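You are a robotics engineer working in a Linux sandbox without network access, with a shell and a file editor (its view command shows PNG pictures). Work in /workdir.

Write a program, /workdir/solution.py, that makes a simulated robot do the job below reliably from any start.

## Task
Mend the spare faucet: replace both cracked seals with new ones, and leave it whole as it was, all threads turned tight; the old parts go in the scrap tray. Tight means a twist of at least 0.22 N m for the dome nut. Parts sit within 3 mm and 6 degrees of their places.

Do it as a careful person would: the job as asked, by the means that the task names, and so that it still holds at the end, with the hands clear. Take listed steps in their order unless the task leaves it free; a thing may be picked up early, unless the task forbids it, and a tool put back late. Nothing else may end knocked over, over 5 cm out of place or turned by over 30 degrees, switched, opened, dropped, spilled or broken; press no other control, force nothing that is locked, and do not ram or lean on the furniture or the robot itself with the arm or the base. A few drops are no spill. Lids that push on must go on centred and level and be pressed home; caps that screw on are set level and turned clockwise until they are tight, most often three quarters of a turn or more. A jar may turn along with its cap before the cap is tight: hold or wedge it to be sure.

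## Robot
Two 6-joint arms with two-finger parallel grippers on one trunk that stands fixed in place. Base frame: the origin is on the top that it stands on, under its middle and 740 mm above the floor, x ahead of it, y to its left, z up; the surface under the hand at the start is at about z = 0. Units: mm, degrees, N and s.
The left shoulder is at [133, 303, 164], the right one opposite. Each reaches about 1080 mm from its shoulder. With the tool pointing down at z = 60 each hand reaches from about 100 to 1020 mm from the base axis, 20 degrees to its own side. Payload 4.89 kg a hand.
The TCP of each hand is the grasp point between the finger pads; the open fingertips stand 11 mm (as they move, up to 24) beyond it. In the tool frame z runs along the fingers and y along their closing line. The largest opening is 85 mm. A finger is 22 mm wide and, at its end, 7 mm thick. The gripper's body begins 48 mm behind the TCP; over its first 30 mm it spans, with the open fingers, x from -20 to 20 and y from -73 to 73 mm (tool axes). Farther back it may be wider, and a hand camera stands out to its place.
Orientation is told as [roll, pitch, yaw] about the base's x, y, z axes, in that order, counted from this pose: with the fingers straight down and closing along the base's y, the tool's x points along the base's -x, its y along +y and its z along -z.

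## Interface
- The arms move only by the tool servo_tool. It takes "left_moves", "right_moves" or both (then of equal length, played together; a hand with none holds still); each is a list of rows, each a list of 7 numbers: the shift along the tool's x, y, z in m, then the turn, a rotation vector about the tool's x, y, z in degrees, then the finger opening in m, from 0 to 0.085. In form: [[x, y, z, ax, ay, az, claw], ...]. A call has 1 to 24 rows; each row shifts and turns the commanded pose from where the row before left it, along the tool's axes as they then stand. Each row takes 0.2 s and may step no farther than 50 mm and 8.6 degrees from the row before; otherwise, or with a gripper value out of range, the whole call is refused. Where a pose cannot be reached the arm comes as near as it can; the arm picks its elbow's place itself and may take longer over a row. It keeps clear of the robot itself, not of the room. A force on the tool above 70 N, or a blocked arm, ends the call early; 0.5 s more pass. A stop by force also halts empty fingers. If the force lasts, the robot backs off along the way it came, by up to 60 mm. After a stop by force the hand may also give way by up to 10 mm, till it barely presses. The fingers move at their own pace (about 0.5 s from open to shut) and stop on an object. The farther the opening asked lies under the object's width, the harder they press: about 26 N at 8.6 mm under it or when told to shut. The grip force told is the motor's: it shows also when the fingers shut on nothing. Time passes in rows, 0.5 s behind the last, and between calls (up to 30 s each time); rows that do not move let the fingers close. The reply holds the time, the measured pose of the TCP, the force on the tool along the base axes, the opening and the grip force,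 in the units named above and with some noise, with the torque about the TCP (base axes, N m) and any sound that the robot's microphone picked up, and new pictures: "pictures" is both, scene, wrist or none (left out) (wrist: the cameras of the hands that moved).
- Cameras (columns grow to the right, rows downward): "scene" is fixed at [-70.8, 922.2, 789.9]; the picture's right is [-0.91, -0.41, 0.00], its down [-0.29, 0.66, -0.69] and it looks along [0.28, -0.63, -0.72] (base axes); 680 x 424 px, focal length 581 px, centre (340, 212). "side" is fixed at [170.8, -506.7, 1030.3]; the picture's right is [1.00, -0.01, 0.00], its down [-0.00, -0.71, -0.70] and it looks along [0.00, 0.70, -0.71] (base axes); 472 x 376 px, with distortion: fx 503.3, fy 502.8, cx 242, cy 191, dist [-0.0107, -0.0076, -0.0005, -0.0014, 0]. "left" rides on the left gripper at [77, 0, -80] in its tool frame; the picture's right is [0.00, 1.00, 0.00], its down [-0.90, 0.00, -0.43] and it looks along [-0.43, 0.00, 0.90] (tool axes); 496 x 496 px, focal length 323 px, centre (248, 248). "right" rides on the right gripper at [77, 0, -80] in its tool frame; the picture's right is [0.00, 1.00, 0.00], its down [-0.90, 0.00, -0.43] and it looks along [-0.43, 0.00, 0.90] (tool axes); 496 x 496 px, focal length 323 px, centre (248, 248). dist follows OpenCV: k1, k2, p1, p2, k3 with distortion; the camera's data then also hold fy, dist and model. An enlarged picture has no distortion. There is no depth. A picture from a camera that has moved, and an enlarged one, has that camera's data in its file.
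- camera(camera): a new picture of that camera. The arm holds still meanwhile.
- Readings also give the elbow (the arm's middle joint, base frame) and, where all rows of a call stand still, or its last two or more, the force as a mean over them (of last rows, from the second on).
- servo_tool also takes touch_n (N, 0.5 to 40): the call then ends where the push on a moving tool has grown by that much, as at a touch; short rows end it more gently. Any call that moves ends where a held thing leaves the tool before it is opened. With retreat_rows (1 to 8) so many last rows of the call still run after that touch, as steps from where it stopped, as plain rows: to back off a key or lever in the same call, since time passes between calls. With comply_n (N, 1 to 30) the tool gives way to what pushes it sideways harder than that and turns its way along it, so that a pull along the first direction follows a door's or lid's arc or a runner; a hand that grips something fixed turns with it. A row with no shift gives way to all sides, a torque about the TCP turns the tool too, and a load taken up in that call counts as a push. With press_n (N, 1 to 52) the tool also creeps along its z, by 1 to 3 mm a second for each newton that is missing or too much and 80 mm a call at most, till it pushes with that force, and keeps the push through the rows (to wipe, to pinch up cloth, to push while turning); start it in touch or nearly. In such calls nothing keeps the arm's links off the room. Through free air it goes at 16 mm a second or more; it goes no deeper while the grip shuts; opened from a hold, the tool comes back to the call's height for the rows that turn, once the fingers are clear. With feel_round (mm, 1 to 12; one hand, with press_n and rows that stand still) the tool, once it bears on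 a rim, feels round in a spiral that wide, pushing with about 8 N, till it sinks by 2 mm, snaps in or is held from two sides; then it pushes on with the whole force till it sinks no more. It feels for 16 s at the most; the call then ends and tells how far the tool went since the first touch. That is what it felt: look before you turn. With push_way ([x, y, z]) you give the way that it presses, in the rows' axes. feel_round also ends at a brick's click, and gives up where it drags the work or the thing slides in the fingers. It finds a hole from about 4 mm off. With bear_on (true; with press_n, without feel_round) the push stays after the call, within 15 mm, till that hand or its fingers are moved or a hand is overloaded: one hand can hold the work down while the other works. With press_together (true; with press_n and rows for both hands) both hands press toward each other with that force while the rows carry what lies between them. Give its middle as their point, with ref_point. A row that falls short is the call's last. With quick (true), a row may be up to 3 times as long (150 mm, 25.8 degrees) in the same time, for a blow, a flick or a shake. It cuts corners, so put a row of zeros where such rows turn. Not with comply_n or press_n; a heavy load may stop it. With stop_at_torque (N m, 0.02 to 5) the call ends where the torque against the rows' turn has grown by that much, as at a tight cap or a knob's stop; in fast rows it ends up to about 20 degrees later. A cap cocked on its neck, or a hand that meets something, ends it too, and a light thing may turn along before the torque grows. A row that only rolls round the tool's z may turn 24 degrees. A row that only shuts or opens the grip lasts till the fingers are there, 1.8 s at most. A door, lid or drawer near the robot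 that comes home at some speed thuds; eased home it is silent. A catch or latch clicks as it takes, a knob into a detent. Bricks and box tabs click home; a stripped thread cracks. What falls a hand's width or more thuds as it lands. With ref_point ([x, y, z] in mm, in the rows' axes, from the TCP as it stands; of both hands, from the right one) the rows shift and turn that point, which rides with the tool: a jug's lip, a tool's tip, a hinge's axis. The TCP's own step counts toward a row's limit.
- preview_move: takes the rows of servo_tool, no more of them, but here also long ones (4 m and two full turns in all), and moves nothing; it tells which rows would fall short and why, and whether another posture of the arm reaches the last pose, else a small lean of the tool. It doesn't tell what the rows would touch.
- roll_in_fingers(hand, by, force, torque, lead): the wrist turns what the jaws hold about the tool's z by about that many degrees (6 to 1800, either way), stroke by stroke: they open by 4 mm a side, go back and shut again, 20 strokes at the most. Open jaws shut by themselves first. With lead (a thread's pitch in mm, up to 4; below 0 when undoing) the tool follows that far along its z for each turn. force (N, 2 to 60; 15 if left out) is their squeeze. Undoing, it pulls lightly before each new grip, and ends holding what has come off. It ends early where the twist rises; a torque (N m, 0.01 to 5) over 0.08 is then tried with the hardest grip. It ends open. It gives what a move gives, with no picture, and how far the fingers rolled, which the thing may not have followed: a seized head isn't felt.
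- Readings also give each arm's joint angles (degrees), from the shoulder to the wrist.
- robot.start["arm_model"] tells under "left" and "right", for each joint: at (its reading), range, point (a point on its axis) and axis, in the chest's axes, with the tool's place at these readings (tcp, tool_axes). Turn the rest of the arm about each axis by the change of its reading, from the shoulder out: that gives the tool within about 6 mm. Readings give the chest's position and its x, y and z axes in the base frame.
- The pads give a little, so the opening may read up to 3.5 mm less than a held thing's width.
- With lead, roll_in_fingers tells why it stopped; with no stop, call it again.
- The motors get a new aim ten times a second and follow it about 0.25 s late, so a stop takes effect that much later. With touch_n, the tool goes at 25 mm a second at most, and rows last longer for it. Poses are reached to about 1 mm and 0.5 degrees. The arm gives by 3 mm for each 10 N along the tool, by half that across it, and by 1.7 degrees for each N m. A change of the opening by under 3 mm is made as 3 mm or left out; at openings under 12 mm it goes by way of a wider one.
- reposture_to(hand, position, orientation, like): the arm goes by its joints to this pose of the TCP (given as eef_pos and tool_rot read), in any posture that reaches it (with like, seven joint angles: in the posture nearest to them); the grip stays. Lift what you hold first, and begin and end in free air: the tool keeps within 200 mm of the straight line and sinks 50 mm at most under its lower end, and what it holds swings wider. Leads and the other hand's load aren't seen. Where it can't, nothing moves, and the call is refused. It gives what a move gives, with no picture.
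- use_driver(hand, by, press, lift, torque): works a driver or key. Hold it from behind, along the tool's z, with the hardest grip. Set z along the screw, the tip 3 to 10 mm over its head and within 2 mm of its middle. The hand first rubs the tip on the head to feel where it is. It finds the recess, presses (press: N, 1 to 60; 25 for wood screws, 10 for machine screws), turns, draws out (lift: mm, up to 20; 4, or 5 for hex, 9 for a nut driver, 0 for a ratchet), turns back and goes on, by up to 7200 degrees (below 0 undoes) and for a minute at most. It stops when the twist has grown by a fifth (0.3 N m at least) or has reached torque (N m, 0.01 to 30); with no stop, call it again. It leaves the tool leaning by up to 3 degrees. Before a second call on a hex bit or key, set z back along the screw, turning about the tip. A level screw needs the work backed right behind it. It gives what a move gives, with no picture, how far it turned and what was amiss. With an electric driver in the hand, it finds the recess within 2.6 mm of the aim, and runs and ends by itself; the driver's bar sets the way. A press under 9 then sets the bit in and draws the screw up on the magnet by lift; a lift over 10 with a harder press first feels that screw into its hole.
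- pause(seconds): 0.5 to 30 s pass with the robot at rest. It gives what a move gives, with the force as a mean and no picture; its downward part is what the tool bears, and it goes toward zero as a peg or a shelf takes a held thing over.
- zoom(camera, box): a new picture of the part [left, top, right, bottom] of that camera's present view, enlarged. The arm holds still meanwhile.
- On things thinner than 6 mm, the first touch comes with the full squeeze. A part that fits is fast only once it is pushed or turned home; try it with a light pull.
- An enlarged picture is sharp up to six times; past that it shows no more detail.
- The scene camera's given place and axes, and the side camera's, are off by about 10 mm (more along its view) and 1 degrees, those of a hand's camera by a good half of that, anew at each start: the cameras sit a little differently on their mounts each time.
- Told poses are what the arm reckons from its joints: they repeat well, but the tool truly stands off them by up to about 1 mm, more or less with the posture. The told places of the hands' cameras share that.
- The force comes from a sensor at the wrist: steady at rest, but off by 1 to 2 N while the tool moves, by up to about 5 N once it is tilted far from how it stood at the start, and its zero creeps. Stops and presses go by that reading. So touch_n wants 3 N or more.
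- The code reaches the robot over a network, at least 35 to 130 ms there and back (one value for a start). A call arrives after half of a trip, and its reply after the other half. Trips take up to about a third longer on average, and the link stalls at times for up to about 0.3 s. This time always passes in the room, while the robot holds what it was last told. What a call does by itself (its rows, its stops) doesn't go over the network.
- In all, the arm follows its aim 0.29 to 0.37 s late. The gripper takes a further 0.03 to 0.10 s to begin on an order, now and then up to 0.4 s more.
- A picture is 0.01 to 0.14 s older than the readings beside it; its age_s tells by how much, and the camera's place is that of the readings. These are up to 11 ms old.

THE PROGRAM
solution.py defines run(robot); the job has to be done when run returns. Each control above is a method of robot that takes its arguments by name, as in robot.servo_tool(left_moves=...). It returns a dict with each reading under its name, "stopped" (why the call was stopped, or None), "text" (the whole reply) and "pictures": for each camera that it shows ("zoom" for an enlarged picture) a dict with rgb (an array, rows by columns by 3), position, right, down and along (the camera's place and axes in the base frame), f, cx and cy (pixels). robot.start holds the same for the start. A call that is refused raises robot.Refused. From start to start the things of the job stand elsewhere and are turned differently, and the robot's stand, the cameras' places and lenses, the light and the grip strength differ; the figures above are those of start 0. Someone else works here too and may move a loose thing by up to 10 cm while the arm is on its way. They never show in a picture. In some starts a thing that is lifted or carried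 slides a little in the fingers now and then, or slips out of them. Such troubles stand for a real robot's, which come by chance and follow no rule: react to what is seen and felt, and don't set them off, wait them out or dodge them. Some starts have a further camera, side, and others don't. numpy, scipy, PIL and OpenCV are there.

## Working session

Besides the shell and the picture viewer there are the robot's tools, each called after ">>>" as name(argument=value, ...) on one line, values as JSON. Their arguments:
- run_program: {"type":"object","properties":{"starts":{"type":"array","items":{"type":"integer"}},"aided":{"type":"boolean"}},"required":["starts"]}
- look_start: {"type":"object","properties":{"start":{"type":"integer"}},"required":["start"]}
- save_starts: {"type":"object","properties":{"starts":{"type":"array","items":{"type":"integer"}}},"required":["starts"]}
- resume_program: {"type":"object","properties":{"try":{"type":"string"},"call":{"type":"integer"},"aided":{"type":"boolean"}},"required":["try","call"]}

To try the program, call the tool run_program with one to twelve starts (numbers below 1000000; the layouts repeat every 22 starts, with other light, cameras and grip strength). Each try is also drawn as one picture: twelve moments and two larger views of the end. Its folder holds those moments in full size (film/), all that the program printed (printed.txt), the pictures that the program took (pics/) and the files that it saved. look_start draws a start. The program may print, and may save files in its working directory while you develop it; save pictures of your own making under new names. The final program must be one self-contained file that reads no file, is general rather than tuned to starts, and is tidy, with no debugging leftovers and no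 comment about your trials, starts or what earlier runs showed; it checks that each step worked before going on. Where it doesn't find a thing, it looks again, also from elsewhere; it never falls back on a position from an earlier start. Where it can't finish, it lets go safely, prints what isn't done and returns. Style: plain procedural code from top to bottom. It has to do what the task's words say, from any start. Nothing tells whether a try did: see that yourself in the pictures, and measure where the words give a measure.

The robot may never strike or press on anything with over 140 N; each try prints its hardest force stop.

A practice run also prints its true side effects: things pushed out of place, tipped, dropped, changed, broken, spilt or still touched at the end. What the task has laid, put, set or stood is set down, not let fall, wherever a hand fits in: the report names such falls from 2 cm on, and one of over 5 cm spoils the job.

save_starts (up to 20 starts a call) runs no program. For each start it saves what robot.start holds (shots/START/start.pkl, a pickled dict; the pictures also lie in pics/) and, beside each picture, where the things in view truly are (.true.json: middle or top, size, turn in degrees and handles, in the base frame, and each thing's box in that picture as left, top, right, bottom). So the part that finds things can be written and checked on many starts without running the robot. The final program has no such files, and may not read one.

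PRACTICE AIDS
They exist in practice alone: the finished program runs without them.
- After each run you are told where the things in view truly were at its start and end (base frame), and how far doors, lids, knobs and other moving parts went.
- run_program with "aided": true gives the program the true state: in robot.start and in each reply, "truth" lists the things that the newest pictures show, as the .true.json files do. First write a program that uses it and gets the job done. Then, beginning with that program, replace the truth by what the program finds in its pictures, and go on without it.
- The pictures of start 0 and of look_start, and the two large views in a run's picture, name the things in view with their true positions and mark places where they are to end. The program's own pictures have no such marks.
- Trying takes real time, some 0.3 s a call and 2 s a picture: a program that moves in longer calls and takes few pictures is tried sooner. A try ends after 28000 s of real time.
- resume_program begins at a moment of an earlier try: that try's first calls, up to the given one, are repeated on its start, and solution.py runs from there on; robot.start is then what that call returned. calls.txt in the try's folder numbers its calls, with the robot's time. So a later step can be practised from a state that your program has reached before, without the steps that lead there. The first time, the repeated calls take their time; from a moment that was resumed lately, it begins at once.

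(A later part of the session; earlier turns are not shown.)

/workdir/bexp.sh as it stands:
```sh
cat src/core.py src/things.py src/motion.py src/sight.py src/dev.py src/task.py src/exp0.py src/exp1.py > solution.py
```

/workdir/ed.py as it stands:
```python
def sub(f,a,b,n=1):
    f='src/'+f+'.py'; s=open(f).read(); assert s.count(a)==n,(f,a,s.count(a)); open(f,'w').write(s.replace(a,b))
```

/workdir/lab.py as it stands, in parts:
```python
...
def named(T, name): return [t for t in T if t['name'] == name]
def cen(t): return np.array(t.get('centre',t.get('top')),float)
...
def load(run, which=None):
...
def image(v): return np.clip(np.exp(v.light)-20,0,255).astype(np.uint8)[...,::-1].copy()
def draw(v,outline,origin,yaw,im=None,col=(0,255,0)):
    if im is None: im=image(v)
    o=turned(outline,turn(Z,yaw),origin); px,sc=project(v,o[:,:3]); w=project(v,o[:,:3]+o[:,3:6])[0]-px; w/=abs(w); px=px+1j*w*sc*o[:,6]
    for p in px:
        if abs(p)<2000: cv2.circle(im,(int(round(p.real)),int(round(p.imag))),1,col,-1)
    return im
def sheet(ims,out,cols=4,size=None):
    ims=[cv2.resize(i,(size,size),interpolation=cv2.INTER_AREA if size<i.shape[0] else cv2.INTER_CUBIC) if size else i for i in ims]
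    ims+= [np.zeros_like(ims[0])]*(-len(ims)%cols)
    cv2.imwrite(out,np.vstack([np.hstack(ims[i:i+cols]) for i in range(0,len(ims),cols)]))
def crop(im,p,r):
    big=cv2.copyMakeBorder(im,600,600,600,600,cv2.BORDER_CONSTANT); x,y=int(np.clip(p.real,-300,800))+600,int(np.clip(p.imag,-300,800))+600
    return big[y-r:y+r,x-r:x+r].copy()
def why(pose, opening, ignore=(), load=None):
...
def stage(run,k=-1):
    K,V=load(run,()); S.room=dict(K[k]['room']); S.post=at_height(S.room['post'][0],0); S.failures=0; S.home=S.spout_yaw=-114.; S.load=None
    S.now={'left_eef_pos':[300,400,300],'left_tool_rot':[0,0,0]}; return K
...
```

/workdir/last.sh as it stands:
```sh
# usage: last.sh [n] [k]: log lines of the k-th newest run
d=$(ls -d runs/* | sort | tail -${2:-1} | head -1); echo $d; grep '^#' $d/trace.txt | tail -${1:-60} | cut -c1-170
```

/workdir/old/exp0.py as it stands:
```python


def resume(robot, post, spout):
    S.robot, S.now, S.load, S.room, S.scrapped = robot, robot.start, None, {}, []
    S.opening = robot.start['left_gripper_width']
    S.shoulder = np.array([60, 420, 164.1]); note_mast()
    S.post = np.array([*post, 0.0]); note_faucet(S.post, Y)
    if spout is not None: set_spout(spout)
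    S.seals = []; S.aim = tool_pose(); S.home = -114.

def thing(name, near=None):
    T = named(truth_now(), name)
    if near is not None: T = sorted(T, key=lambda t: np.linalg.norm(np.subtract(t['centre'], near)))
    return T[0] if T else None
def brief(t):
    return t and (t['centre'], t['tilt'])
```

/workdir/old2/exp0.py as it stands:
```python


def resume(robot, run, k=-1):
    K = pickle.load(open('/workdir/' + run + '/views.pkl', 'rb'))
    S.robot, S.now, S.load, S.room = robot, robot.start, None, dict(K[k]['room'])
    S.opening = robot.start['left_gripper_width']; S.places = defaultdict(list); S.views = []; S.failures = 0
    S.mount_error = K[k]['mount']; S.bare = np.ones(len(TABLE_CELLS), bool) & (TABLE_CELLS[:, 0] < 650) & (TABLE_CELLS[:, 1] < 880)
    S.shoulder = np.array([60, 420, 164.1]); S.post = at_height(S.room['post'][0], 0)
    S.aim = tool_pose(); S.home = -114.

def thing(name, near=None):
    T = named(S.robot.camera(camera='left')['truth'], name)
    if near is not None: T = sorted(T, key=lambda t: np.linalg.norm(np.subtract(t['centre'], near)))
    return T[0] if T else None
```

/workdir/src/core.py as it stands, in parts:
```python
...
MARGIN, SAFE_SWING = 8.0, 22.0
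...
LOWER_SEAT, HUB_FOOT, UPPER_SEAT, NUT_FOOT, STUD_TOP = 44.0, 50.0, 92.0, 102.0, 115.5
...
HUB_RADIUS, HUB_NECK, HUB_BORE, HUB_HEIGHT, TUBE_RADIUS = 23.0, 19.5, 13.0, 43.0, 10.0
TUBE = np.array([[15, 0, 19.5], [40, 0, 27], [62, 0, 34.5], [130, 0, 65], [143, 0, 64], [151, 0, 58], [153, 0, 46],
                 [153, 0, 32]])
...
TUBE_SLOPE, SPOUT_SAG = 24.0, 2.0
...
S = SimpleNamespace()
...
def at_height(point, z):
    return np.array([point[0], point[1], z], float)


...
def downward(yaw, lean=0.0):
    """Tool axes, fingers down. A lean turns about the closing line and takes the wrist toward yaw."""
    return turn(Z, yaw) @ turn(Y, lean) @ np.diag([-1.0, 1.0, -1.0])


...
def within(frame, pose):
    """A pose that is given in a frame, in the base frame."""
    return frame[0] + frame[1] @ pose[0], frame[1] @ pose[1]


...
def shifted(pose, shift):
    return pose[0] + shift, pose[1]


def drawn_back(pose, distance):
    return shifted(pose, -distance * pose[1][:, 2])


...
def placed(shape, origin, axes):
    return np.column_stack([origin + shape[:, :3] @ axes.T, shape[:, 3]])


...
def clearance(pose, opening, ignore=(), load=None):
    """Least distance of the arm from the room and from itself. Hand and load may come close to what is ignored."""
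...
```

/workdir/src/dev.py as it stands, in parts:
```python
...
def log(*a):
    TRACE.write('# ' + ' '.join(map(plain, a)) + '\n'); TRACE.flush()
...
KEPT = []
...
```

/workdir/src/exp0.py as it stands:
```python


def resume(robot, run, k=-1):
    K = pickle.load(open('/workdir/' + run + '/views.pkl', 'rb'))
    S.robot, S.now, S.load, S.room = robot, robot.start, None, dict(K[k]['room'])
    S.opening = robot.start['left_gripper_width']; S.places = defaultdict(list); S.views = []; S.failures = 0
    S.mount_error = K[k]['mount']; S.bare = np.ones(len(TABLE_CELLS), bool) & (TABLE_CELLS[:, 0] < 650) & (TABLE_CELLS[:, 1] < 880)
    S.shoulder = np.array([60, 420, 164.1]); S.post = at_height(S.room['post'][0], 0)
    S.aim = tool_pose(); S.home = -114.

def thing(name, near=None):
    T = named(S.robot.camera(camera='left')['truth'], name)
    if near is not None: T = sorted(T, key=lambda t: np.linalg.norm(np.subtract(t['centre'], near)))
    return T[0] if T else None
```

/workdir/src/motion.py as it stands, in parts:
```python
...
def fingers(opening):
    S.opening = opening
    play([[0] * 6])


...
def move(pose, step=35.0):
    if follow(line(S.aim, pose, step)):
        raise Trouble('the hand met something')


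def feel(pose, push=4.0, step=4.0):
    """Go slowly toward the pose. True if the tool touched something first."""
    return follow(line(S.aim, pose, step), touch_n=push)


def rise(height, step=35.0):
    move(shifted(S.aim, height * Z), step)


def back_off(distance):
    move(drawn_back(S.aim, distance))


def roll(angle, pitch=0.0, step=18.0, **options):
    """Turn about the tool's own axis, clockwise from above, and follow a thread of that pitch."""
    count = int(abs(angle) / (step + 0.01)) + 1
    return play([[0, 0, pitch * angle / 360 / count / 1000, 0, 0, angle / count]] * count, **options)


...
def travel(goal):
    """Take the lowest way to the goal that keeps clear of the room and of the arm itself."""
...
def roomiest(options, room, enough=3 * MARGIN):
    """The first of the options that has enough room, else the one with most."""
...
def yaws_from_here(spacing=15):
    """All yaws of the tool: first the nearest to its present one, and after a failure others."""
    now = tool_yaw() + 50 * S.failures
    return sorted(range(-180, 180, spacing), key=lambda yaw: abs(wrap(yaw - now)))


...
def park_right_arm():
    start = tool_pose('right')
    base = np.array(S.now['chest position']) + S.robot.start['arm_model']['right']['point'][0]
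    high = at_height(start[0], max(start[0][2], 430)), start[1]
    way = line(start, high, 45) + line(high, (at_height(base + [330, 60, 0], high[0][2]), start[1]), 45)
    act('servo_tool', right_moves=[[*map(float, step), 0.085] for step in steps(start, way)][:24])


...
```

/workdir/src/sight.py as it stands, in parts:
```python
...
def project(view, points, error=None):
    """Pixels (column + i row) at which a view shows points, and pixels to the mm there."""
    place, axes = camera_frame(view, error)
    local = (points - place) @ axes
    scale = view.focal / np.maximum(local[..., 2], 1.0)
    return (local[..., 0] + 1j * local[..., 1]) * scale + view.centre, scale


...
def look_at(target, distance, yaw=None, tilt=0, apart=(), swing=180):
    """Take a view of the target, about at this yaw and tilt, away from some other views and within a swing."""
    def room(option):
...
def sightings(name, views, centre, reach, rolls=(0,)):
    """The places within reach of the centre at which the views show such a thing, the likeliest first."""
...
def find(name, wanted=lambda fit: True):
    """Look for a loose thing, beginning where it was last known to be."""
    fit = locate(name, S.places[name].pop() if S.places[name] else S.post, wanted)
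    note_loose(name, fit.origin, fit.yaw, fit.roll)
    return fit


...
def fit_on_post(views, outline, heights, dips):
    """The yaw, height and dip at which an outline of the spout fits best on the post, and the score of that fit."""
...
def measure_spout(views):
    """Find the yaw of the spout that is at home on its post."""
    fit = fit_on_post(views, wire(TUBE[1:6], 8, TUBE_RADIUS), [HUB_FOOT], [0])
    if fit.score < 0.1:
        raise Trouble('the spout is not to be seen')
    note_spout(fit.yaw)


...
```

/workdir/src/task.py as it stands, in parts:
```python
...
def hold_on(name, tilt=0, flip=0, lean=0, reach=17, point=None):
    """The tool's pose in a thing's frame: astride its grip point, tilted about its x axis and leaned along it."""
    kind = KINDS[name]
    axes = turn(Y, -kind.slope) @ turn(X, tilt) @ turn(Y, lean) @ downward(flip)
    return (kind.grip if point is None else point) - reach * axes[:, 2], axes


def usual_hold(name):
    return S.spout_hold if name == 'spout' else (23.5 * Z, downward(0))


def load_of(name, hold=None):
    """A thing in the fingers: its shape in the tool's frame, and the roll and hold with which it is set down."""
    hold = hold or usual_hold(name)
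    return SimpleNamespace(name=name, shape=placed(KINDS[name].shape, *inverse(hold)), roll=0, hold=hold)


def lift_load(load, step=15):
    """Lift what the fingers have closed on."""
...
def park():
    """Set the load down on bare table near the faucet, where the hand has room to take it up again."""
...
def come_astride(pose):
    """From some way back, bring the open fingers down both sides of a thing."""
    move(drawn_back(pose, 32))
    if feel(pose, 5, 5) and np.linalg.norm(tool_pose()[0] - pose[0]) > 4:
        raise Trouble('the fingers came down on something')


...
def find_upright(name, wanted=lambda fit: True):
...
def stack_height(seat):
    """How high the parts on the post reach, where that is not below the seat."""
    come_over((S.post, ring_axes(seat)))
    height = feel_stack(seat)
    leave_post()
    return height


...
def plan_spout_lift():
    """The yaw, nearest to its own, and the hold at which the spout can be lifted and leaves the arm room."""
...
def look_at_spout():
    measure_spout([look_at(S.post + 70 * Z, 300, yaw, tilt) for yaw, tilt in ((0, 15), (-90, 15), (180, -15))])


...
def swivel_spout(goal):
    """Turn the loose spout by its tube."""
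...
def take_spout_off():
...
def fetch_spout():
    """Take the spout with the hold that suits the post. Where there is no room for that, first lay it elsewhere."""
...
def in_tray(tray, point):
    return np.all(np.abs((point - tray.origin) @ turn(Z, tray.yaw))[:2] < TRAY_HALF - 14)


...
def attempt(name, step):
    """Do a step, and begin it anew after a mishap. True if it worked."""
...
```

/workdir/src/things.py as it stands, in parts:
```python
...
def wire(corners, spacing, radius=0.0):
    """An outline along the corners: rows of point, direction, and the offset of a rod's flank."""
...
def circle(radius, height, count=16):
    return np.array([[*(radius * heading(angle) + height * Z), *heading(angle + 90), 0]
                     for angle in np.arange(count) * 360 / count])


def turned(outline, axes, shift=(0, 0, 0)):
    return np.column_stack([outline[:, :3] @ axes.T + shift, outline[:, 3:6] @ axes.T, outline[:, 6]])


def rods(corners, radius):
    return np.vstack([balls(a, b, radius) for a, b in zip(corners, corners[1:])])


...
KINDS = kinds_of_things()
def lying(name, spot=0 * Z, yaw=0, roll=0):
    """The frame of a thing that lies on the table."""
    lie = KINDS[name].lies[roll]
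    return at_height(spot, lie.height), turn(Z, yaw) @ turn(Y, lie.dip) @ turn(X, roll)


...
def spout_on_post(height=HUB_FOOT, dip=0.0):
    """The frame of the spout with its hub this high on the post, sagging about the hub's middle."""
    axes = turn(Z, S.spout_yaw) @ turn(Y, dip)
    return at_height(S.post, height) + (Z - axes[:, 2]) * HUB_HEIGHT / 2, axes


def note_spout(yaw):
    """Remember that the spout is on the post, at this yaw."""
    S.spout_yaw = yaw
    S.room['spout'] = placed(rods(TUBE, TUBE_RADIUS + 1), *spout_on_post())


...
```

```bash
cd /workdir; cat > e1.py <<'EOF'
from ed import sub
sub('task',"or feel(shifted(pose, -8 * Z), 3, 2)\n","or feel(shifted(pose, -30 * Z), 3, 2)\n")
sub('task',"touched = feel(shifted(pose, -8 * Z), 9, 2)\n","touched = feel(shifted(pose, -15 * Z), 9, 2)\n")
sub('task','''        if S.aim[0][2] < 200:
            back_off(50)
''','''        if S.aim[0][2] < 200:
            back_off(50)
            rise(max(0, 230 - S.aim[0][2]))
''')
sub('task','''def look_at_spout():
    measure_spout([look_at(S.post + 70 * Z, 300, yaw, tilt) for yaw, tilt in ((0, 15), (-90, 15), (180, -15))])
''','''def views_of_post():
    return [look_at(S.post + 70 * Z, 300, yaw, tilt) for yaw, tilt in ((0, 15), (-90, 15), (180, -15))]
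''')
sub('task','''def take_spout_off():
    if S.failures:
        if stack_height(UPPER_SEAT) < UPPER_SEAT - 3:
            return find('spout')
        look_at_spout()
    pose = within(spout_on_post(dip=SPOUT_SAG), S.spout_hold)
''','''def take_spout_off():
    """Lift the spout off and lay it aside. After a mishap it may hang anywhere on the post, or be off already."""
    height, dip = HUB_FOOT, SPOUT_SAG
    if S.failures:
        fit = fit_on_post(views_of_post(), KINDS['spout'].lies[0].outline, range(50, 115, 3), range(2, 25, 4))
        if fit.score < 0.27:
            return find('spout')
        height, dip = fit.height, fit.dip
        note_spout(fit.yaw, height)
    pose = within(spout_on_post(height, dip), S.spout_hold)
''')
sub('task',"move(within(spout_on_post(HUB_FOOT + 1.5), S.spout_hold), 1)","move(within(spout_on_post(height + 1.5), S.spout_hold), 1)")
sub('task',"look_at_spout()","measure_spout(views_of_post())",3)
sub('task','''    if S.failures and stack_height(UPPER_SEAT) > UPPER_SEAT - 3:
        take_spout_off()
    fetch_spout()
''','''    if S.failures:
        take_spout_off()
    fetch_spout()
    S.spout_yaw = S.lift_yaw
''')
sub('task','''    yaw, S.spout_hold = plan_spout_lift()
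    swivel_spout(yaw)
''','''    S.lift_yaw, S.spout_hold = plan_spout_lift()
    swivel_spout(S.lift_yaw)
''')
sub('things','''def note_spout(yaw):
    """Remember that the spout is on the post, at this yaw."""
    S.spout_yaw = yaw
    S.room['spout'] = placed(rods(TUBE, TUBE_RADIUS + 1), *spout_on_post())
''','''def note_spout(yaw, height=HUB_FOOT):
    """Remember that the spout is on the post, at this yaw."""
    S.spout_yaw = yaw
    S.room['spout'] = placed(rods(TUBE, TUBE_RADIUS + 1.5), *spout_on_post(height))
''')
sub('task',"JOB = (('get the arms ready', unfold_left_arm), ('look over the table', survey), ('find the scrap tray', find_tray),",
"JOB = (('take the right arm aside', park_right_arm), ('get the left arm ready', unfold_left_arm),\n       ('look over the table', survey), ('find the scrap tray', find_tray),")
sub('task',"    park_right_arm()\n","")
sub('task','''for fit in sightings('old seal', tray.views, tray.origin, 60) if in_tray(tray, fit.origin)]''','''for fit in sightings('old seal', tray.views, tray.origin, 60)
                  if fit.worth > 1.2 and in_tray(tray, fit.origin)]''')
EOF
python3 e1.py; cat > src/exp1.py <<'EOF'
def run(robot):
    resume(robot, 'runs/056_start0'); S.room.pop('spout', None); fingers(54)
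    S.lift_yaw = -42.; S.spout_hold = hold_on('spout', lean=24, reach=9); S.spout_yaw = -42.
    S.places['spout'].append(np.array([380., 660, 0]))
    attempt('put the spout on', put_spout_on)
EOF
sh bexp.sh; python3 -c "import solution"; sed -n 500,508p runs/056_start0/calls.txt | cut -c1-150
```

```text
500 911.5 s servo_tool
501 911.5 s camera
502 915.4 s servo_tool
503 915.5 s camera
504 916.5 s servo_tool
505 918.7 s servo_tool
506 919.8 s servo_tool
```

>>> resume_program(try="056_start0", call=506, aided=true)

```text
start 0: the program ran to its end; ended at 1047 s after 65 calls; force stops 0; side effects: none; picture: runs/060_start0/film.png
truly, at the start (base frame, mm): seal middle [78.0, 102.0, 5.0], turned 112.0 degrees; swivel spout middle [226.0, 455.0, 89.0], turned -114.0 degrees; seal middle [356.0, 307.0, 5.0], turned 36.0 degrees; dome nut middle [255.0, 520.0, 115.0], turned -90.0 degrees; cracked seal middle [255.0, 520.0, 97.0], turned -90.0 degrees; fix scrap top [138.0, 256.0, 4.0], turned -43.0 degrees; spares block middle [250.0, 45.0, 10.0], turned -90.0 degrees; leaflet middle [577.0, 265.0, 133.0], turned -99.0 degrees; vent cap middle [315.0, -175.0, 8.0], turned -90.0 degrees; seedling pot middle [240.0, -215.0, 24.0], turned -90.0 degrees; seedling pot middle [313.0, -255.0, 24.0], turned -90.0 degrees
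truly, at the end (base frame, mm): seal middle [78.0, 102.0, 5.0], turned 112.0 degrees; swivel spout middle [425.0, 695.0, 17.0], turned -30.0 degrees; seal middle [255.0, 520.0, 49.0], turned -17.0 degrees; dome nut middle [426.0, 618.0, 14.0], turned 40.0 degrees; cracked seal middle [116.0, 272.0, 9.0], turned 15.0 degrees; cracked seal middle [159.0, 245.0, 9.0], turned -15.0 degrees; fix scrap top [139.0, 256.0, 4.0], turned -43.0 degrees; scrap tray middle [139.0, 256.0, 11.0], turned -43.0 degrees; seedling pot middle [313.0, -335.0, 24.0], turned -90.0 degrees; seedling pot middle [313.0, -255.0, 24.0], turned -90.0 degrees; pot deck middle [435.0, -325.0, 13.0], turned -90.0 degrees; seedling pot middle [240.0, -375.0, 24.0], turned -90.0 degrees; seedling pot middle [240.0, -295.0, 24.0], turned -90.0 degrees; leaflet middle [630.0, -500.0, 133.0], turned -90.0 degrees
Trying to put the spout on: there is no room for the hand
Trying to put the spout on: the arm would touch something
Trying to put the spout on: the fingers found no hold on the spout
Trying to put the spout on: the fingers found no hold on the spout
Trying to put the spout on: the fingers found no hold on the spout
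```

```bash
cd /workdir; sh last.sh 40 | grep -v "# view"; cat > t10.py <<'EOF'
from lab import *
stage('runs/060_start0',3); name='spout'; kind=KINDS[name]; o=np.array([383.,764,0]); roll=94
print(S.room.keys())
for tilt in (32,20,10):
  for flip in (0,180):
    p=within(lying(name,o,-30,roll),hold_on(name,tilt-roll,flip)); print(tilt,flip,p[0],p[1][:,2],[why(drawn_back(p,b),35,(name,)) for b in (0,60)])
EOF
python3 t10.py
```

```text
runs/060_start0
# == put the spout on 0 920.70
#   sight spout [[[377.00, 767.00], 331, 94, 0.36, 1, 1], [[378.00, 767.00], 331, 94, 0.36, 1, 1], [[289.00, 644.00], 297, 94, 0.29, 1, 0]]
#   sight spout [[[376.00, 767.00], 333, 94, 0.34, 1, 1], [[376.00, 767.00], 333, 94, 0.34, 1, 1], [[375.00, 787.00], 327, 94, 0.18, 1, 1]]
# located spout [375.6, 767.3, 0.0] 333.02 94 0.34 [TRUE, [425.00, 695.00, 17.00], -30.00, 94]
# TROUBLE there is no room for the hand [389.8, 676.3, 160.3]
# == put the spout on 1 937.40
# spout [-68, 2] 56 0.30
# TROUBLE the arm would touch something [258.4, 505.0, 267.3]
# == put the spout on 2 955.60
# spout [107, 2] 53 0.30
# TROUBLE the fingers found no hold on the spout [239.0, 570.0, 92.0]
# == put the spout on 3 985.80
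# spout [62, 2] 53 0.30
# TROUBLE the fingers found no hold on the spout [277.8, 564.5, 92.3]
# == put the spout on 4 1017.50
# spout [90, 2] 53 0.28
# TROUBLE the fingers found no hold on the spout [254.4, 570.1, 92.1]
dict_keys(['mast', 'leaflet', 'faucet', 'post', 'tray', 'nut', 'spout'])
32 0 [403.8 705.5  32.9] [ 0.4  0.3 -0.9] [([('post/far', -2), ('table', 33), ('faucet/shoulder', 36)], -63), ([('faucet/shoulder', 33), ('post/far', 52), ('faucet/hand', 56)], -65)]
32 180 [403.8 705.5  32.9] [ 0.4  0.3 -0.9] [([('post/far', -2), ('table', 33), ('faucet/shoulder', 36)], -63), ([('faucet/shoulder', 33), ('post/far', 52), ('faucet/hand', 56)], -65)]
20 0 [406.5 707.3  34.4] [ 0.2  0.2 -0.9] [([('faucet/shoulder', 42), ('table', 45), ('nut/hand', 50)], -59), ([('faucet/shoulder', 41), ('nut/hand', 65), ('tray/shoulder', 66)], -60)]
20 180 [406.5 707.3  34.4] [ 0.2  0.2 -0.9] [([('faucet/shoulder', 42), ('table', 45), ('nut/hand', 50)], -59), ([('faucet/shoulder', 41), ('nut/hand', 65), ('tray/shoulder', 66)], -60)]
10 0 [408.9 709.   35.1] [ 0.1  0.1 -1. ] [([('faucet/shoulder', 46), ('nut/hand', 53), ('table', 54)], -56), ([('faucet/shoulder', 47), ('tray/shoulder', 64), ('nut/hand', 69)], -56)]
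10 180 [408.9 709.   35.1] [ 0.1  0.1 -1. ] [([('faucet/shoulder', 46), ('nut/hand', 53), ('table', 54)], -56), ([('faucet/shoulder', 47), ('tray/shoulder', 64), ('nut/hand', 69)], -56)]
```

```bash
cd /workdir; cat > t10.py <<'EOF'
from lab import *
O=np.vstack([wire(TUBE[1:6], 6, TUBE_RADIUS),circle(HUB_NECK,HUB_HEIGHT,12),circle(HUB_BORE,HUB_HEIGHT,8)]); print(len(O))
K,V=load('runs/059_start3',(22,23,24)); S.post=at_height(S.room['post'][0],0)
for idx in ((22,23,24),(22,23),(23,24)):
    print(fit_on_post([V[i] for i in idx],O,range(50,115,3),range(2,25,4)))
K,V=load('runs/059_start3',range(8,13))
print('with nut',fit_on_post(V[8:11],O,range(50,115,3),range(2,25,4)))
K,V=load('runs/060_start0')
for i in (3,6,9,12): print('bare',fit_on_post(V[i:i+3],O,range(50,115,3),range(2,25,4)))
EOF
python3 t10.py
```

```text
60
namespace(yaw=-57, dip=2, height=71, score=np.float64(0.4228173679548665))
namespace(yaw=-58, dip=6, height=74, score=np.float64(0.36348362157702463))
namespace(yaw=-57, dip=10, height=80, score=np.float64(0.39485012901349964))
with nut namespace(yaw=-115, dip=2, height=50, score=np.float64(0.4714640761231028))
bare namespace(yaw=-108, dip=10, height=53, score=np.float64(0.2157558643710856))
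bare namespace(yaw=-109, dip=14, height=53, score=np.float64(0.22030770076707487))
bare namespace(yaw=-108, dip=10, height=50, score=np.float64(0.17839976309574032))
bare namespace(yaw=-108, dip=14, height=56, score=np.float64(0.17621791639386564))
```

```bash
cd /workdir; cat > e1.py <<'EOF'
from ed import sub
sub('task','''        fit = fit_on_post(views_of_post(), KINDS['spout'].lies[0].outline, range(50, 115, 3), range(2, 25, 4))
        if fit.score < 0.27:
''','''        upright = KINDS['spout'].lies[0]
        fit = fit_on_post(views_of_post(), upright.outline, range(50, 115, 3), range(2, 25, 4))
        if fit.score < upright.score:
''')
sub('task',"look_at(S.post + 70 * Z, 300, yaw, tilt) for yaw, tilt in ((0, 15), (-90, 15), (180, -15))]",
 "look_at(S.post + 70 * Z, 300, yaw + 20 * S.failures, tilt) for yaw, tilt in ((0, 15), (-90, 15), (180, -15))]")
sub('task','''def usual_hold(name):
    return S.spout_hold if name == 'spout' else (23.5 * Z, downward(0))
''','''def usual_hold(name, roll=0):
    """The hold with which a thing is taken up from the table, as it lies at this roll."""
    kind = KINDS[name]
    if roll:
        return hold_on(name, np.sign(roll) * kind.lies[roll].tilt - roll, kind.flips[0])
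    return S.spout_hold if name == 'spout' else (23.5 * Z, downward(0))
''')
sub('task','''        poses = within(frame, load.hold), within(lying(load.name, *option), usual_hold(load.name))
        return min(apart, *(clearance(shifted(pose, up * Z), 54) + spare
                            for pose, spare in zip(poses, (30 * (load.hold[1][2, 2] > -0.9), 0)) for up in (0, 60)))
''','''        poses = [within(frame, hold) for hold in (load.hold, usual_hold(load.name, load.roll))]
        return min(apart, *(clearance(shifted(pose, up * Z), 54) + 30 * (pose[1][2, 2] > -0.9)
                            for pose in poses for up in (0, 60)))
''')
sub('task','''    """Take up a thing that has fallen over, and set it down almost a quarter turn nearer to upright."""
    def pose_for(option):
        return within(lying(name, fit.origin, option[0], fit.roll), hold_on(name, tilt - fit.roll, option[1]))
    kind, lie = KINDS[name], KINDS[name].lies[fit.roll]
    tilt, short = np.sign(fit.roll) * np.array([lie.tilt, 12])
    yaws = yaws_from_here() if (name, fit.roll) == ('nut', 180) else [fit.yaw]
    option = roomiest(product(yaws, kind.flips), lambda option: min(
        clearance(drawn_back(pose_for(option), back), kind.opening, (name,)) for back in (0, 60)))
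    fingers(kind.opening)
    travel(drawn_back(pose_for(option), 60))
    come_astride(pose_for(option))
    fingers(kind.squeeze)
    load = load_of(name, hold_on(name, tilt - fit.roll, option[1]))
    load.roll, load.hold = lie.onto, hold_on(name, tilt - fit.roll + short, option[1])
    lift_load(load)
    park()
''','''    """Take up a fallen thing with a tilted hand, and set it down almost a quarter turn nearer to upright.
    Where there is no room for that hand, the thing is only carried to a better place."""
    def pose_for(tilt, lean, yaw, flip):
        return within(lying(name, fit.origin, yaw, fit.roll), hold_on(name, side * tilt - fit.roll, flip, lean))
    kind, lie, side = KINDS[name], KINDS[name].lies[fit.roll], np.sign(fit.roll)
    yaws = yaws_from_here() if fit.roll == 180 else [fit.yaw]
    tilt, lean, _, flip = option = roomiest(
        product((lie.tilt, 15, 0, -15), (0, 15, -15), yaws, kind.flips),
        lambda option: min(clearance(drawn_back(pose_for(*option), back), kind.opening, (name,)) for back in (0, 60)),
        MARGIN)
    log('roll over', option)  # DEV
    fingers(kind.opening)
    travel(drawn_back(pose_for(*option), 60))
    come_astride(pose_for(*option))
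    fingers(kind.squeeze)
    load = load_of(name, hold_on(name, side * tilt - fit.roll, flip, lean))
    load.roll = fit.roll
    if tilt == lie.tilt:
        load.roll, load.hold = lie.onto, hold_on(name, side * (tilt + 12) - fit.roll, flip, lean)
    lift_load(load)
    park()
''')
sub('things',"widths=(17, 25), opening=35","widths=(17, 25), opening=42")
EOF
python3 e1.py; sh bexp.sh; python3 -c "import solution"
```

```text
(no output)
```

>>> resume_program(try="056_start0", call=506, aided=true)

```text
start 0: the program ran to its end; ended at 1020 s after 47 calls; force stops 0; side effects: none; picture: runs/061_start0/film.png
truly, at the start (base frame, mm): seal middle [78.0, 102.0, 5.0], turned 112.0 degrees; swivel spout middle [226.0, 455.0, 89.0], turned -114.0 degrees; seal middle [356.0, 307.0, 5.0], turned 36.0 degrees; dome nut middle [255.0, 520.0, 115.0], turned -90.0 degrees; cracked seal middle [255.0, 520.0, 97.0], turned -90.0 degrees; fix scrap top [138.0, 256.0, 4.0], turned -43.0 degrees; spares block middle [250.0, 45.0, 10.0], turned -90.0 degrees; leaflet middle [577.0, 265.0, 133.0], turned -99.0 degrees; vent cap middle [315.0, -175.0, 8.0], turned -90.0 degrees; seedling pot middle [240.0, -215.0, 24.0], turned -90.0 degrees; seedling pot middle [313.0, -255.0, 24.0], turned -90.0 degrees
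truly, at the end (base frame, mm): seal middle [78.0, 102.0, 5.0], turned 112.0 degrees; swivel spout middle [308.0, 472.0, 87.0], turned -43.0 degrees; seal middle [255.0, 520.0, 49.0], turned -17.0 degrees; dome nut middle [426.0, 618.0, 14.0], turned 40.0 degrees; cracked seal middle [116.0, 272.0, 9.0], turned 15.0 degrees; cracked seal middle [159.0, 245.0, 9.0], turned -15.0 degrees; fix scrap top [139.0, 256.0, 4.0], turned -43.0 degrees; scrap tray middle [139.0, 256.0, 11.0], turned -43.0 degrees; leaflet middle [577.0, 265.0, 133.0], turned -99.0 degrees; seedling pot middle [313.0, -335.0, 24.0], turned -90.0 degrees; seedling pot middle [313.0, -255.0, 24.0], turned -90.0 degrees; pot deck middle [435.0, -325.0, 13.0], turned -90.0 degrees; seedling pot middle [240.0, -375.0, 24.0], turned -90.0 degrees; seedling pot middle [240.0, -295.0, 24.0], turned -90.0 degrees; leaflet middle [630.0, -500.0, 133.0], turned -90.0 degrees
```

```bash
cd /workdir; sh last.sh 40 | grep -v "# view\|sight"
```

```text
runs/061_start0
# == put the spout on 0 920.70
# located spout [375.0, 767.5, 0.0] 333.14 94 0.33 [TRUE, [425.00, 695.00, 17.00], -30.00, 94]
# roll over [32, -15, 333.14, 0]
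# park spout [337.0, 829.5, 0.0] 0
# laid at 4.75
# located spout [344.1, 831.9, 0.0] 0.66 0 0.70 [TRUE, [424.00, 832.00, 28.00], 0.00, 13]
# again spout [0.0, 0.4, 0.0] 0.65 1.00
# probe [2.29, -4.29]
# probe [2.51, -3.37]
# slid to 1.50
```

```bash
cd /workdir; cat >> src/exp0.py <<'EOF'

def tip(name, origin, yaw, roll_from, roll_to, tilt=-43, flip=90):
    kind = KINDS[name]
    options = [(y, f) for y in (yaws_from_here() if roll_from == 0 else [yaw]) for f in (flip, -flip)]
    pose_for = lambda o: within(lying(name, origin, o[0], roll_from), hold_on(name, tilt - roll_from, o[1]))
    o = roomiest(options, lambda o: min(clearance(drawn_back(pose_for(o), b), 56, (name,)) for b in (0, 60)))
    fingers(kind.opening); travel(drawn_back(pose_for(o), 60)); come_astride(pose_for(o)); fingers(kind.squeeze)
    load = load_of(name, hold_on(name, tilt - roll_from, o[1])); load.roll = roll_to; lift_load(load); park()
EOF
cat > src/exp1.py <<'EOF'
def run(robot):
    resume(robot, 'runs/061_start0'); note_spout(-43.); fingers(54)
    S.places['nut'].append(np.array([426., 618, 0]))
    fit = find('nut')
    tip('nut', fit.origin, 0, 0, 90)
    log('== side', S.now['time_s'])
    fit = find('nut')
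    if fit.roll == 90:
        tip('nut', fit.origin, fit.yaw, 90, 180)
        log('== upside', S.now['time_s'])
        fit = find('nut')
        find_upright('nut')
EOF
sh bexp.sh; python3 -c "import solution"; tail -1 runs/061_start0/calls.txt
```

```text
553 1020.4 s servo_tool
```

>>> resume_program(try="061_start0", call=553, aided=true)

```text
start 0: the program ran to its end; ended at 1066 s after 27 calls; force stops 0; side effects: none; picture: runs/062_start0/film.png
truly, at the start (base frame, mm): seal middle [78.0, 102.0, 5.0], turned 112.0 degrees; swivel spout middle [226.0, 455.0, 89.0], turned -114.0 degrees; seal middle [356.0, 307.0, 5.0], turned 36.0 degrees; dome nut middle [255.0, 520.0, 115.0], turned -90.0 degrees; cracked seal middle [255.0, 520.0, 97.0], turned -90.0 degrees; fix scrap top [138.0, 256.0, 4.0], turned -43.0 degrees; spares block middle [250.0, 45.0, 10.0], turned -90.0 degrees; leaflet middle [577.0, 265.0, 133.0], turned -99.0 degrees; vent cap middle [315.0, -175.0, 8.0], turned -90.0 degrees; seedling pot middle [240.0, -215.0, 24.0], turned -90.0 degrees; seedling pot middle [313.0, -255.0, 24.0], turned -90.0 degrees
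truly, at the end (base frame, mm): seal middle [78.0, 102.0, 5.0], turned 112.0 degrees; swivel spout middle [310.0, 471.0, 110.0], turned -42.0 degrees; seal middle [255.0, 520.0, 49.0], turned -17.0 degrees; dome nut middle [397.0, 546.0, 20.0], turned 29.0 degrees; cracked seal middle [116.0, 272.0, 9.0], turned 15.0 degrees; cracked seal middle [159.0, 245.0, 9.0], turned -15.0 degrees; fix scrap top [139.0, 256.0, 4.0], turned -43.0 degrees; leaflet middle [577.0, 265.0, 133.0], turned -99.0 degrees; seedling pot middle [313.0, -335.0, 24.0], turned -90.0 degrees; scrap tray middle [139.0, 256.0, 11.0], turned -43.0 degrees; seedling pot middle [313.0, -255.0, 24.0], turned -90.0 degrees; pot deck middle [435.0, -325.0, 13.0], turned -90.0 degrees; seedling pot middle [240.0, -375.0, 24.0], turned -90.0 degrees; seedling pot middle [240.0, -295.0, 24.0], turned -90.0 degrees; leaflet middle [630.0, -500.0, 133.0], turned -90.0 degrees
```

```bash
cd /workdir; sh last.sh 60 | grep -v "# view" | sed 's/\.00//g; s/, /,/g'
```

```text
runs/062_start0
#   sight nut [[[428,622],0,0,0.62,1,1],[[322,481],0,0,0.31,1,1],[[321,496],134,90,0.36,1,1]]
#   sight nut [[[427,622],0,0,0.46,1,1],[[432,614],210,90,0.27,1,1],[[416,636],39,90,0.26,1,1]]
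# located nut [427.4,621.9,0.0] 0 0 0.46 [TRUE,[426,618,14],40,0]
# park nut [389.4,556.7,0.0] 30
# laid at 5.01
# == side 1056.40
#   sight nut [[[195,503],0,0,0.78,0,1],[[201,506],0,180,0.63,0,1],[[199,503],101,90,0.58,0,0]]
#   sight nut [[[391,554],0,0,0.45,1,1],[[388,560],30,90,0.46,1,1],[[397,545],0,180,0.28,1,1]]
# located nut [391.3,553.6,0.0] 0 0 0.45 [TRUE,[397,546,20],29,90]
```

View /workdir/runs/062_start0/film.png

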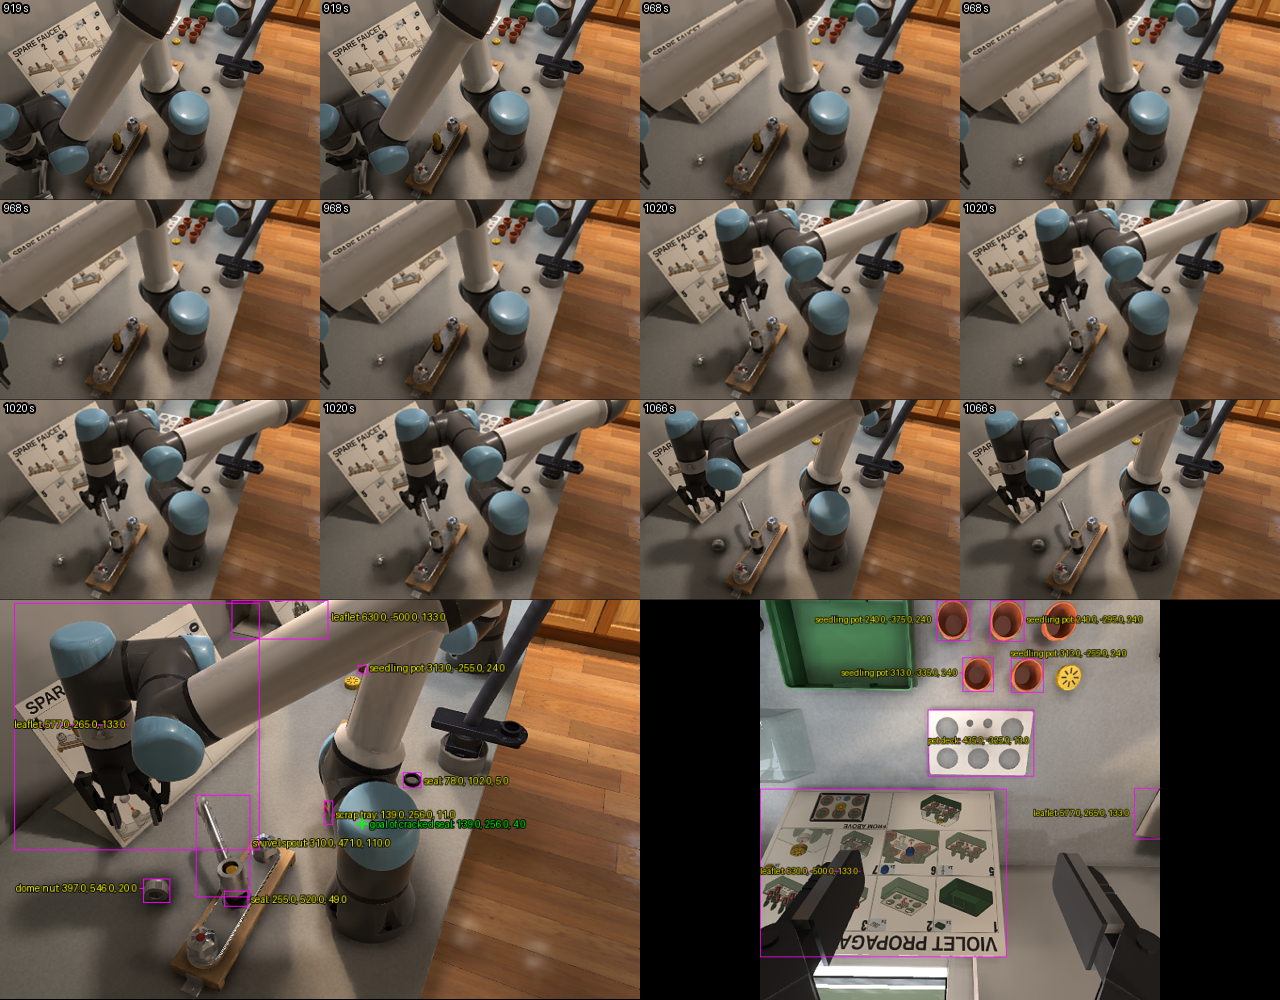

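```bash
cd /workdir; grep -v "sight" runs/062_start0/trace.txt | sed 's/, /,/g; s/ T\[[^]]*\]//; s/| head.*//' | cut -c1-170; python3 -c "
from lab import *
K,V=load('runs/062_start0',())
for k in K: print(k['time'],[(t['centre'],t['yaw'],t['tilt']) for t in named(k['truth'],'swivel spout')+named(k['truth'],'dome nut')])"
```

```text
1020.9 p[292.0,486.2,189.4] r[0.2,0.0,-42.0] F[0.6,-1.1,0.4] w54.5/0.0 q-49.7 e[0.0,0.0,-0.2]  
1023.7 p[451.1,592.7,234.0] r[0.0,25.6,-45.2] F[-0.6,-0.8,1.0] w54.5/0.0 q-28.4 e[0.3,-0.5,-0.6]  
# view 0 [451.1,592.7,234.0]
1027.0 p[453.0,596.8,162.2] r[0.0,25.6,-45.2] F[-0.2,-0.9,1.5] w54.5/0.0 q-28.7 e[-0.1,-0.2,-0.4]  
# view 1 [453.0,596.8,162.2]
1029.0 p[399.3,651.4,159.9] r[0.0,-4.7,-45.2] F[0.8,-1.7,0.4] w54.5/0.0 q-56.2 e[0.7,-0.1,-0.9]  
# view 2 [399.3,651.4,159.9]
# located nut [427.4,621.9,0.0] 0.00 0 0.46 [TRUE,[426.00,618.00,14.00],40.00,0]
1030.6 p[399.4,651.2,159.9] r[-0.1,-4.6,-45.2] F[0.5,-1.7,0.7] w54.5/0.0 q-56.1 e[0.8,-0.3,-0.9]  
1034.3 p[464.7,658.3,66.5] r[0.0,43.0,44.6] F[1.4,0.4,1.2] w57.1/0.1 q-46.4 e[0.1,-0.7,-0.8]  
1035.2 p[451.6,644.7,46.6] r[-0.1,43.0,44.5] F[1.6,0.5,0.9] w57.1/0.1 q-46.5 e[0.5,-0.8,-0.2]  
1037.3 p[436.2,629.8,22.9] r[-0.1,42.9,44.5] F[1.5,0.6,0.8] w57.1/0.1 q-46.5 e[0.6,-0.3,-0.5] {'touch_n': 5} 
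1038.7 p[436.6,630.4,24.5] r[0.2,42.9,44.6] F[0.9,1.9,5.2] w39.6/25.5 q-46.5 e[1.0,0.3,1.1]  
1040.2 p[435.4,629.6,72.3] r[-0.1,42.9,44.5] F[1.6,0.4,0.2] w39.6/25.9 q-46.6 e[-0.2,-0.5,-1.1]  
# park nut [389.4,556.7,0.0] 30
1047.7 p[401.5,536.6,82.0] r[0.1,-46.8,120.2] F[-1.1,-1.0,0.3] w39.6/26.1 q-13.3 e[0.4,0.2,0.4]  
1048.8 p[401.6,536.6,56.0] r[0.2,-46.8,120.1] F[-1.3,-1.5,1.0] w39.6/26.2 q-13.3 e[0.5,0.2,0.4]  
1050.3 p[401.8,536.8,40.2] r[0.2,-46.8,120.1] F[-1.5,-1.2,0.9] w39.6/25.6 q-13.4 e[0.7,0.4,0.6] {'touch_n': 4} 
1051.7 p[401.4,537.3,37.0] r[0.2,-46.8,120.1] F[-1.1,-1.5,1.8] w39.6/25.6 q-13.4 e[0.3,0.9,35.4] {'touch_n': 3} stopped in row 4 (left hand): the force on the tool change
1053.0 p[402.2,536.7,36.6] r[0.2,-47.0,120.1] F[-0.9,-1.1,0.8] w39.6/26.2 q-13.3 e[1.1,0.3,20.0] {'touch_n': 9} stopped in row 4 (left hand): the force on the tool change
# laid at 5.01
1054.2 p[402.2,536.7,36.7] r[0.2,-47.0,120.1] F[-0.8,-0.9,1.3] w44.9/0.0 q-13.2 e[0.0,0.0,0.1]  
1055.3 p[402.3,536.7,36.7] r[0.2,-47.0,120.1] F[-1.0,-1.0,1.2] w52.8/0.1 q-13.2 e[0.1,0.0,0.1]  
1056.4 p[419.6,504.6,71.1] r[0.1,-47.0,120.1] F[-1.6,-0.8,0.5] w52.8/0.1 q-8.5 e[-1.1,-0.6,0.4]  
# == side 1056.40
1060.1 p[373.0,587.1,235.0] r[0.0,25.4,120.0] F[1.3,-0.7,0.1] w52.8/0.0 q-66.0 e[1.1,0.1,0.4]  
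# view 3 [373.0,587.1,235.0]
1063.6 p[384.5,579.8,162.7] r[0.0,25.4,120.0] F[1.3,-1.0,0.6] w52.8/0.0 q-63.7 e[0.6,-0.0,0.1]  
# view 4 [384.5,579.8,162.7]
1065.8 p[423.6,512.9,161.1] r[0.1,-4.6,120.0] F[0.0,-0.6,0.7] w52.8/0.0 q-32.1 e[1.2,-0.2,0.3]  
# view 5 [423.6,512.9,161.1]
# located nut [391.3,553.6,0.0] 0.00 0 0.45 [TRUE,[397.00,546.00,20.00],29.00,90]
1023.7 [([310.0, 471.0, 110.0], -42.0, 6), ([426.0, 618.0, 14.0], 40.0, 0)]
1027.0 [([310.0, 471.0, 110.0], -42.0, 6), ([426.0, 618.0, 14.0], 40.0, 0)]
1029.0 [([310.0, 471.0, 110.0], -42.0, 6), ([426.0, 618.0, 14.0], 40.0, 0)]
1060.1 [([310.0, 471.0, 110.0], -42.0, 6), ([397.0, 546.0, 20.0], 29.0, 90)]
1063.6 [([310.0, 471.0, 110.0], -42.0, 6), ([397.0, 546.0, 20.0], 29.0, 90)]
1065.8 [([310.0, 471.0, 110.0], -42.0, 6), ([397.0, 546.0, 20.0], 29.0, 90)]
```

```bash
cd /workdir; cat > t10.py <<'EOF'
from lab import *
K,V=load('runs/062_start0'); ims=[]
for i in (1,2,4,5):
    t=named(K[i]['truth'],'dome nut')[0]; v=V[i]
    roll=90 if t['tilt']>45 else 0
    foot,axes=lying('nut',yaw=t['yaw'],roll=roll); o=cen(t)-axes[:,2]*13.5
    out=turned(KINDS['nut'].lies[roll].outline,axes,o)
    p=project(v,cen(t))[0]
    ims.append(cv2.resize(crop(image(v),p,45),(360,360),interpolation=cv2.INTER_CUBIC))
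    ims.append(cv2.resize(crop(draw(v,out,0*Z,0),p,45),(360,360),interpolation=cv2.INTER_CUBIC))
sheet([np.clip(i*1.3,0,255).astype(np.uint8) for i in ims],'o.png',4)
EOF
python3 t10.py
```

```text
(no output)
```

View /workdir/o.png

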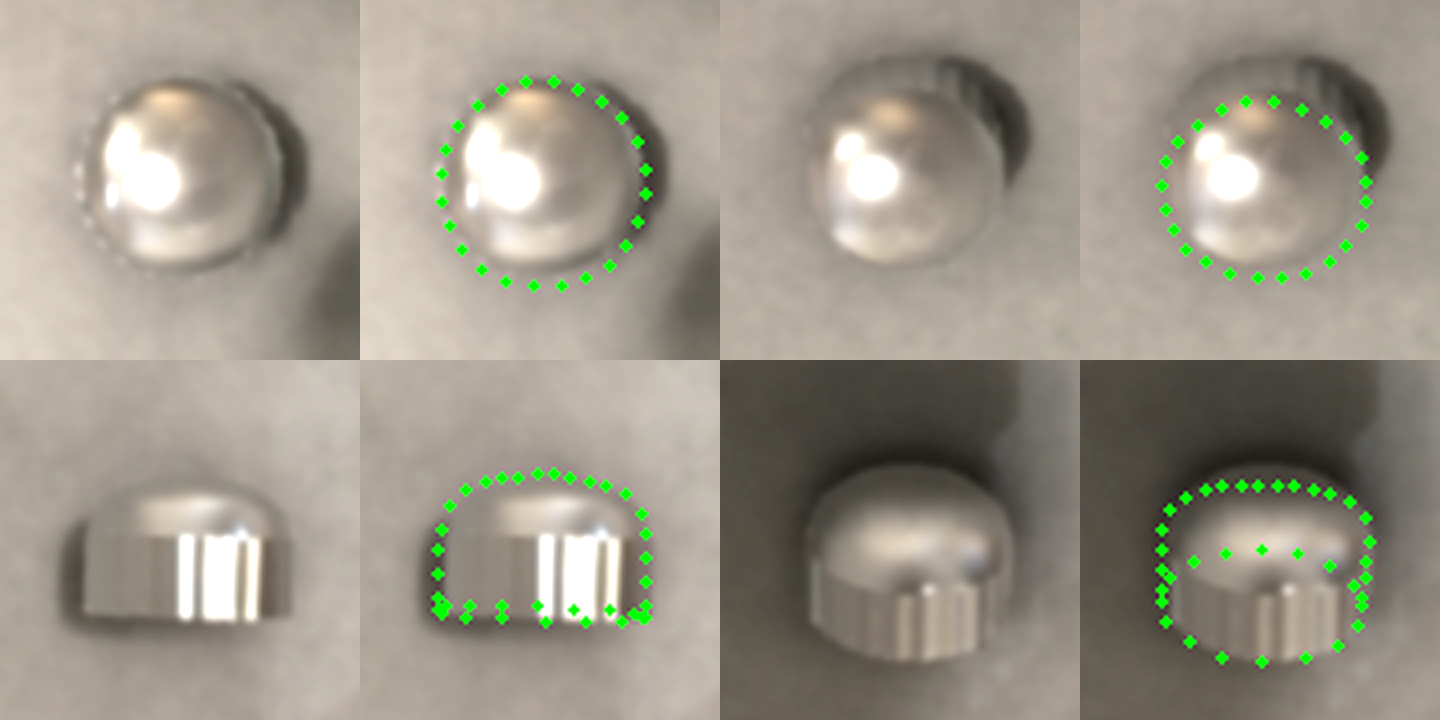

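```bash
cd /workdir; cat > src/exp1.py <<'EOF'
def run(robot):
    resume(robot, 'runs/062_start0'); note_spout(-43., 75); fingers(54)
    p = np.array([397., 546, 15])
    for yaw, tilt, d in ((0, 0, 340), (60, 0, 250), (60, -15, 250), (-60, 0, 250), (-60, -15, 250), (180, 0, 430)):
        look_at(p, d, yaw, tilt)
    t = named(KEPT[-1]['truth'], 'dome nut')[0]; print(t)
    origin = np.array(t['centre']) - lying('nut', yaw=t['yaw'], roll=90)[1][:, 2] * 13.5
    tip('nut', origin, t['yaw'], 90, 180)
    p = S.places['nut'][-1] + 15 * Z
    for yaw, tilt, d in ((0, 0, 340), (60, 0, 250), (60, -15, 250), (-60, 0, 250), (-60, -15, 250), (180, 0, 430)):
        look_at(p, d, yaw, tilt)
    print(named(KEPT[-1]['truth'], 'dome nut')[0])
EOF
sh bexp.sh; tail -1 runs/062_start0/calls.txt
```

```text
580 1065.9 s camera
```

>>> resume_program(try="062_start0", call=580, aided=true)

```text
start 0: the program crashed; ended at 1106 s after 21 calls; force stops 0; side effects: none; picture: runs/063_start0/film.png
truly, at the start (base frame, mm): seal middle [78.0, 102.0, 5.0], turned 112.0 degrees; swivel spout middle [226.0, 455.0, 89.0], turned -114.0 degrees; seal middle [356.0, 307.0, 5.0], turned 36.0 degrees; dome nut middle [255.0, 520.0, 115.0], turned -90.0 degrees; cracked seal middle [255.0, 520.0, 97.0], turned -90.0 degrees; fix scrap top [138.0, 256.0, 4.0], turned -43.0 degrees; spares block middle [250.0, 45.0, 10.0], turned -90.0 degrees; leaflet middle [577.0, 265.0, 133.0], turned -99.0 degrees; vent cap middle [315.0, -175.0, 8.0], turned -90.0 degrees; seedling pot middle [240.0, -215.0, 24.0], turned -90.0 degrees; seedling pot middle [313.0, -255.0, 24.0], turned -90.0 degrees
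truly, at the end (base frame, mm): seal middle [78.0, 102.0, 5.0], turned 112.0 degrees; swivel spout middle [310.0, 471.0, 110.0], turned -42.0 degrees; seal middle [255.0, 520.0, 49.0], turned -17.0 degrees; dome nut middle [371.0, 527.0, 15.0], turned -31.0 degrees; cracked seal middle [116.0, 272.0, 9.0], turned 15.0 degrees; cracked seal middle [159.0, 245.0, 9.0], turned -15.0 degrees; fix scrap top [139.0, 256.0, 4.0], turned -43.0 degrees; leaflet middle [577.0, 265.0, 133.0], turned -99.0 degrees; scrap tray middle [139.0, 256.0, 11.0], turned -43.0 degrees; seedling pot middle [313.0, -335.0, 24.0], turned -90.0 degrees; seedling pot middle [313.0, -255.0, 24.0], turned -90.0 degrees; pot deck middle [435.0, -325.0, 13.0], turned -90.0 degrees; seedling pot middle [240.0, -375.0, 24.0], turned -90.0 degrees; seedling pot middle [240.0, -295.0, 24.0], turned -90.0 degrees; leaflet middle [630.0, -500.0, 133.0], turned -90.0 degrees
{'name': 'dome nut', 'centre': [397.0, 546.0, 20.0], 'size': [40.0, 40.0, 27.0], 'yaw': 29.0, 'tilt': 90, 'foot_top_z': [-3.0, 43.0]}
Traceback (most recent call last):
  File "solution.py", line 1737, in run
    tip('nut', origin, t['yaw'], 90, 180)
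    ~~~^^^^^^^^^^^^^^^^^^^^^^^^^^^^^^^^^^
  File "solution.py", line 1729, in tip
    load = load_of(name, hold_on(name, tilt - roll_from, o[1])); load.roll = roll_to; lift_load(load); park()
                                                                                                       ~~~~^^
  File "solution.py", line 988, in park
    lay_down(within(lying(load.name, spot, yaw, load.roll), load.hold), 24)
    ~~~~~~~~^^^^^^^^^^^^^^^^^^^^^^^^^^^^^^^^^^^^^^^^^^^^^^^^^^^^^^^^^^^^^^^
  File "solution.py", line 955, in lay_down
    travel(shifted(pose, 50 * Z))
    ~~~~~~^^^^^^^^^^^^^^^^^^^^^^^
  File "solution.py", line 457, in travel
    if follow(best):
       ~~~~~~^^^^^^
  File "solution.py", line 383, in follow
    check_load()
    ~~~~~~~~~~^^
  File "solution.py", line 418, in check_load
    raise Trouble(f'the {name} slipped out of the fingers')
<run_path>.Trouble: the nut slipped out of the fingers
```

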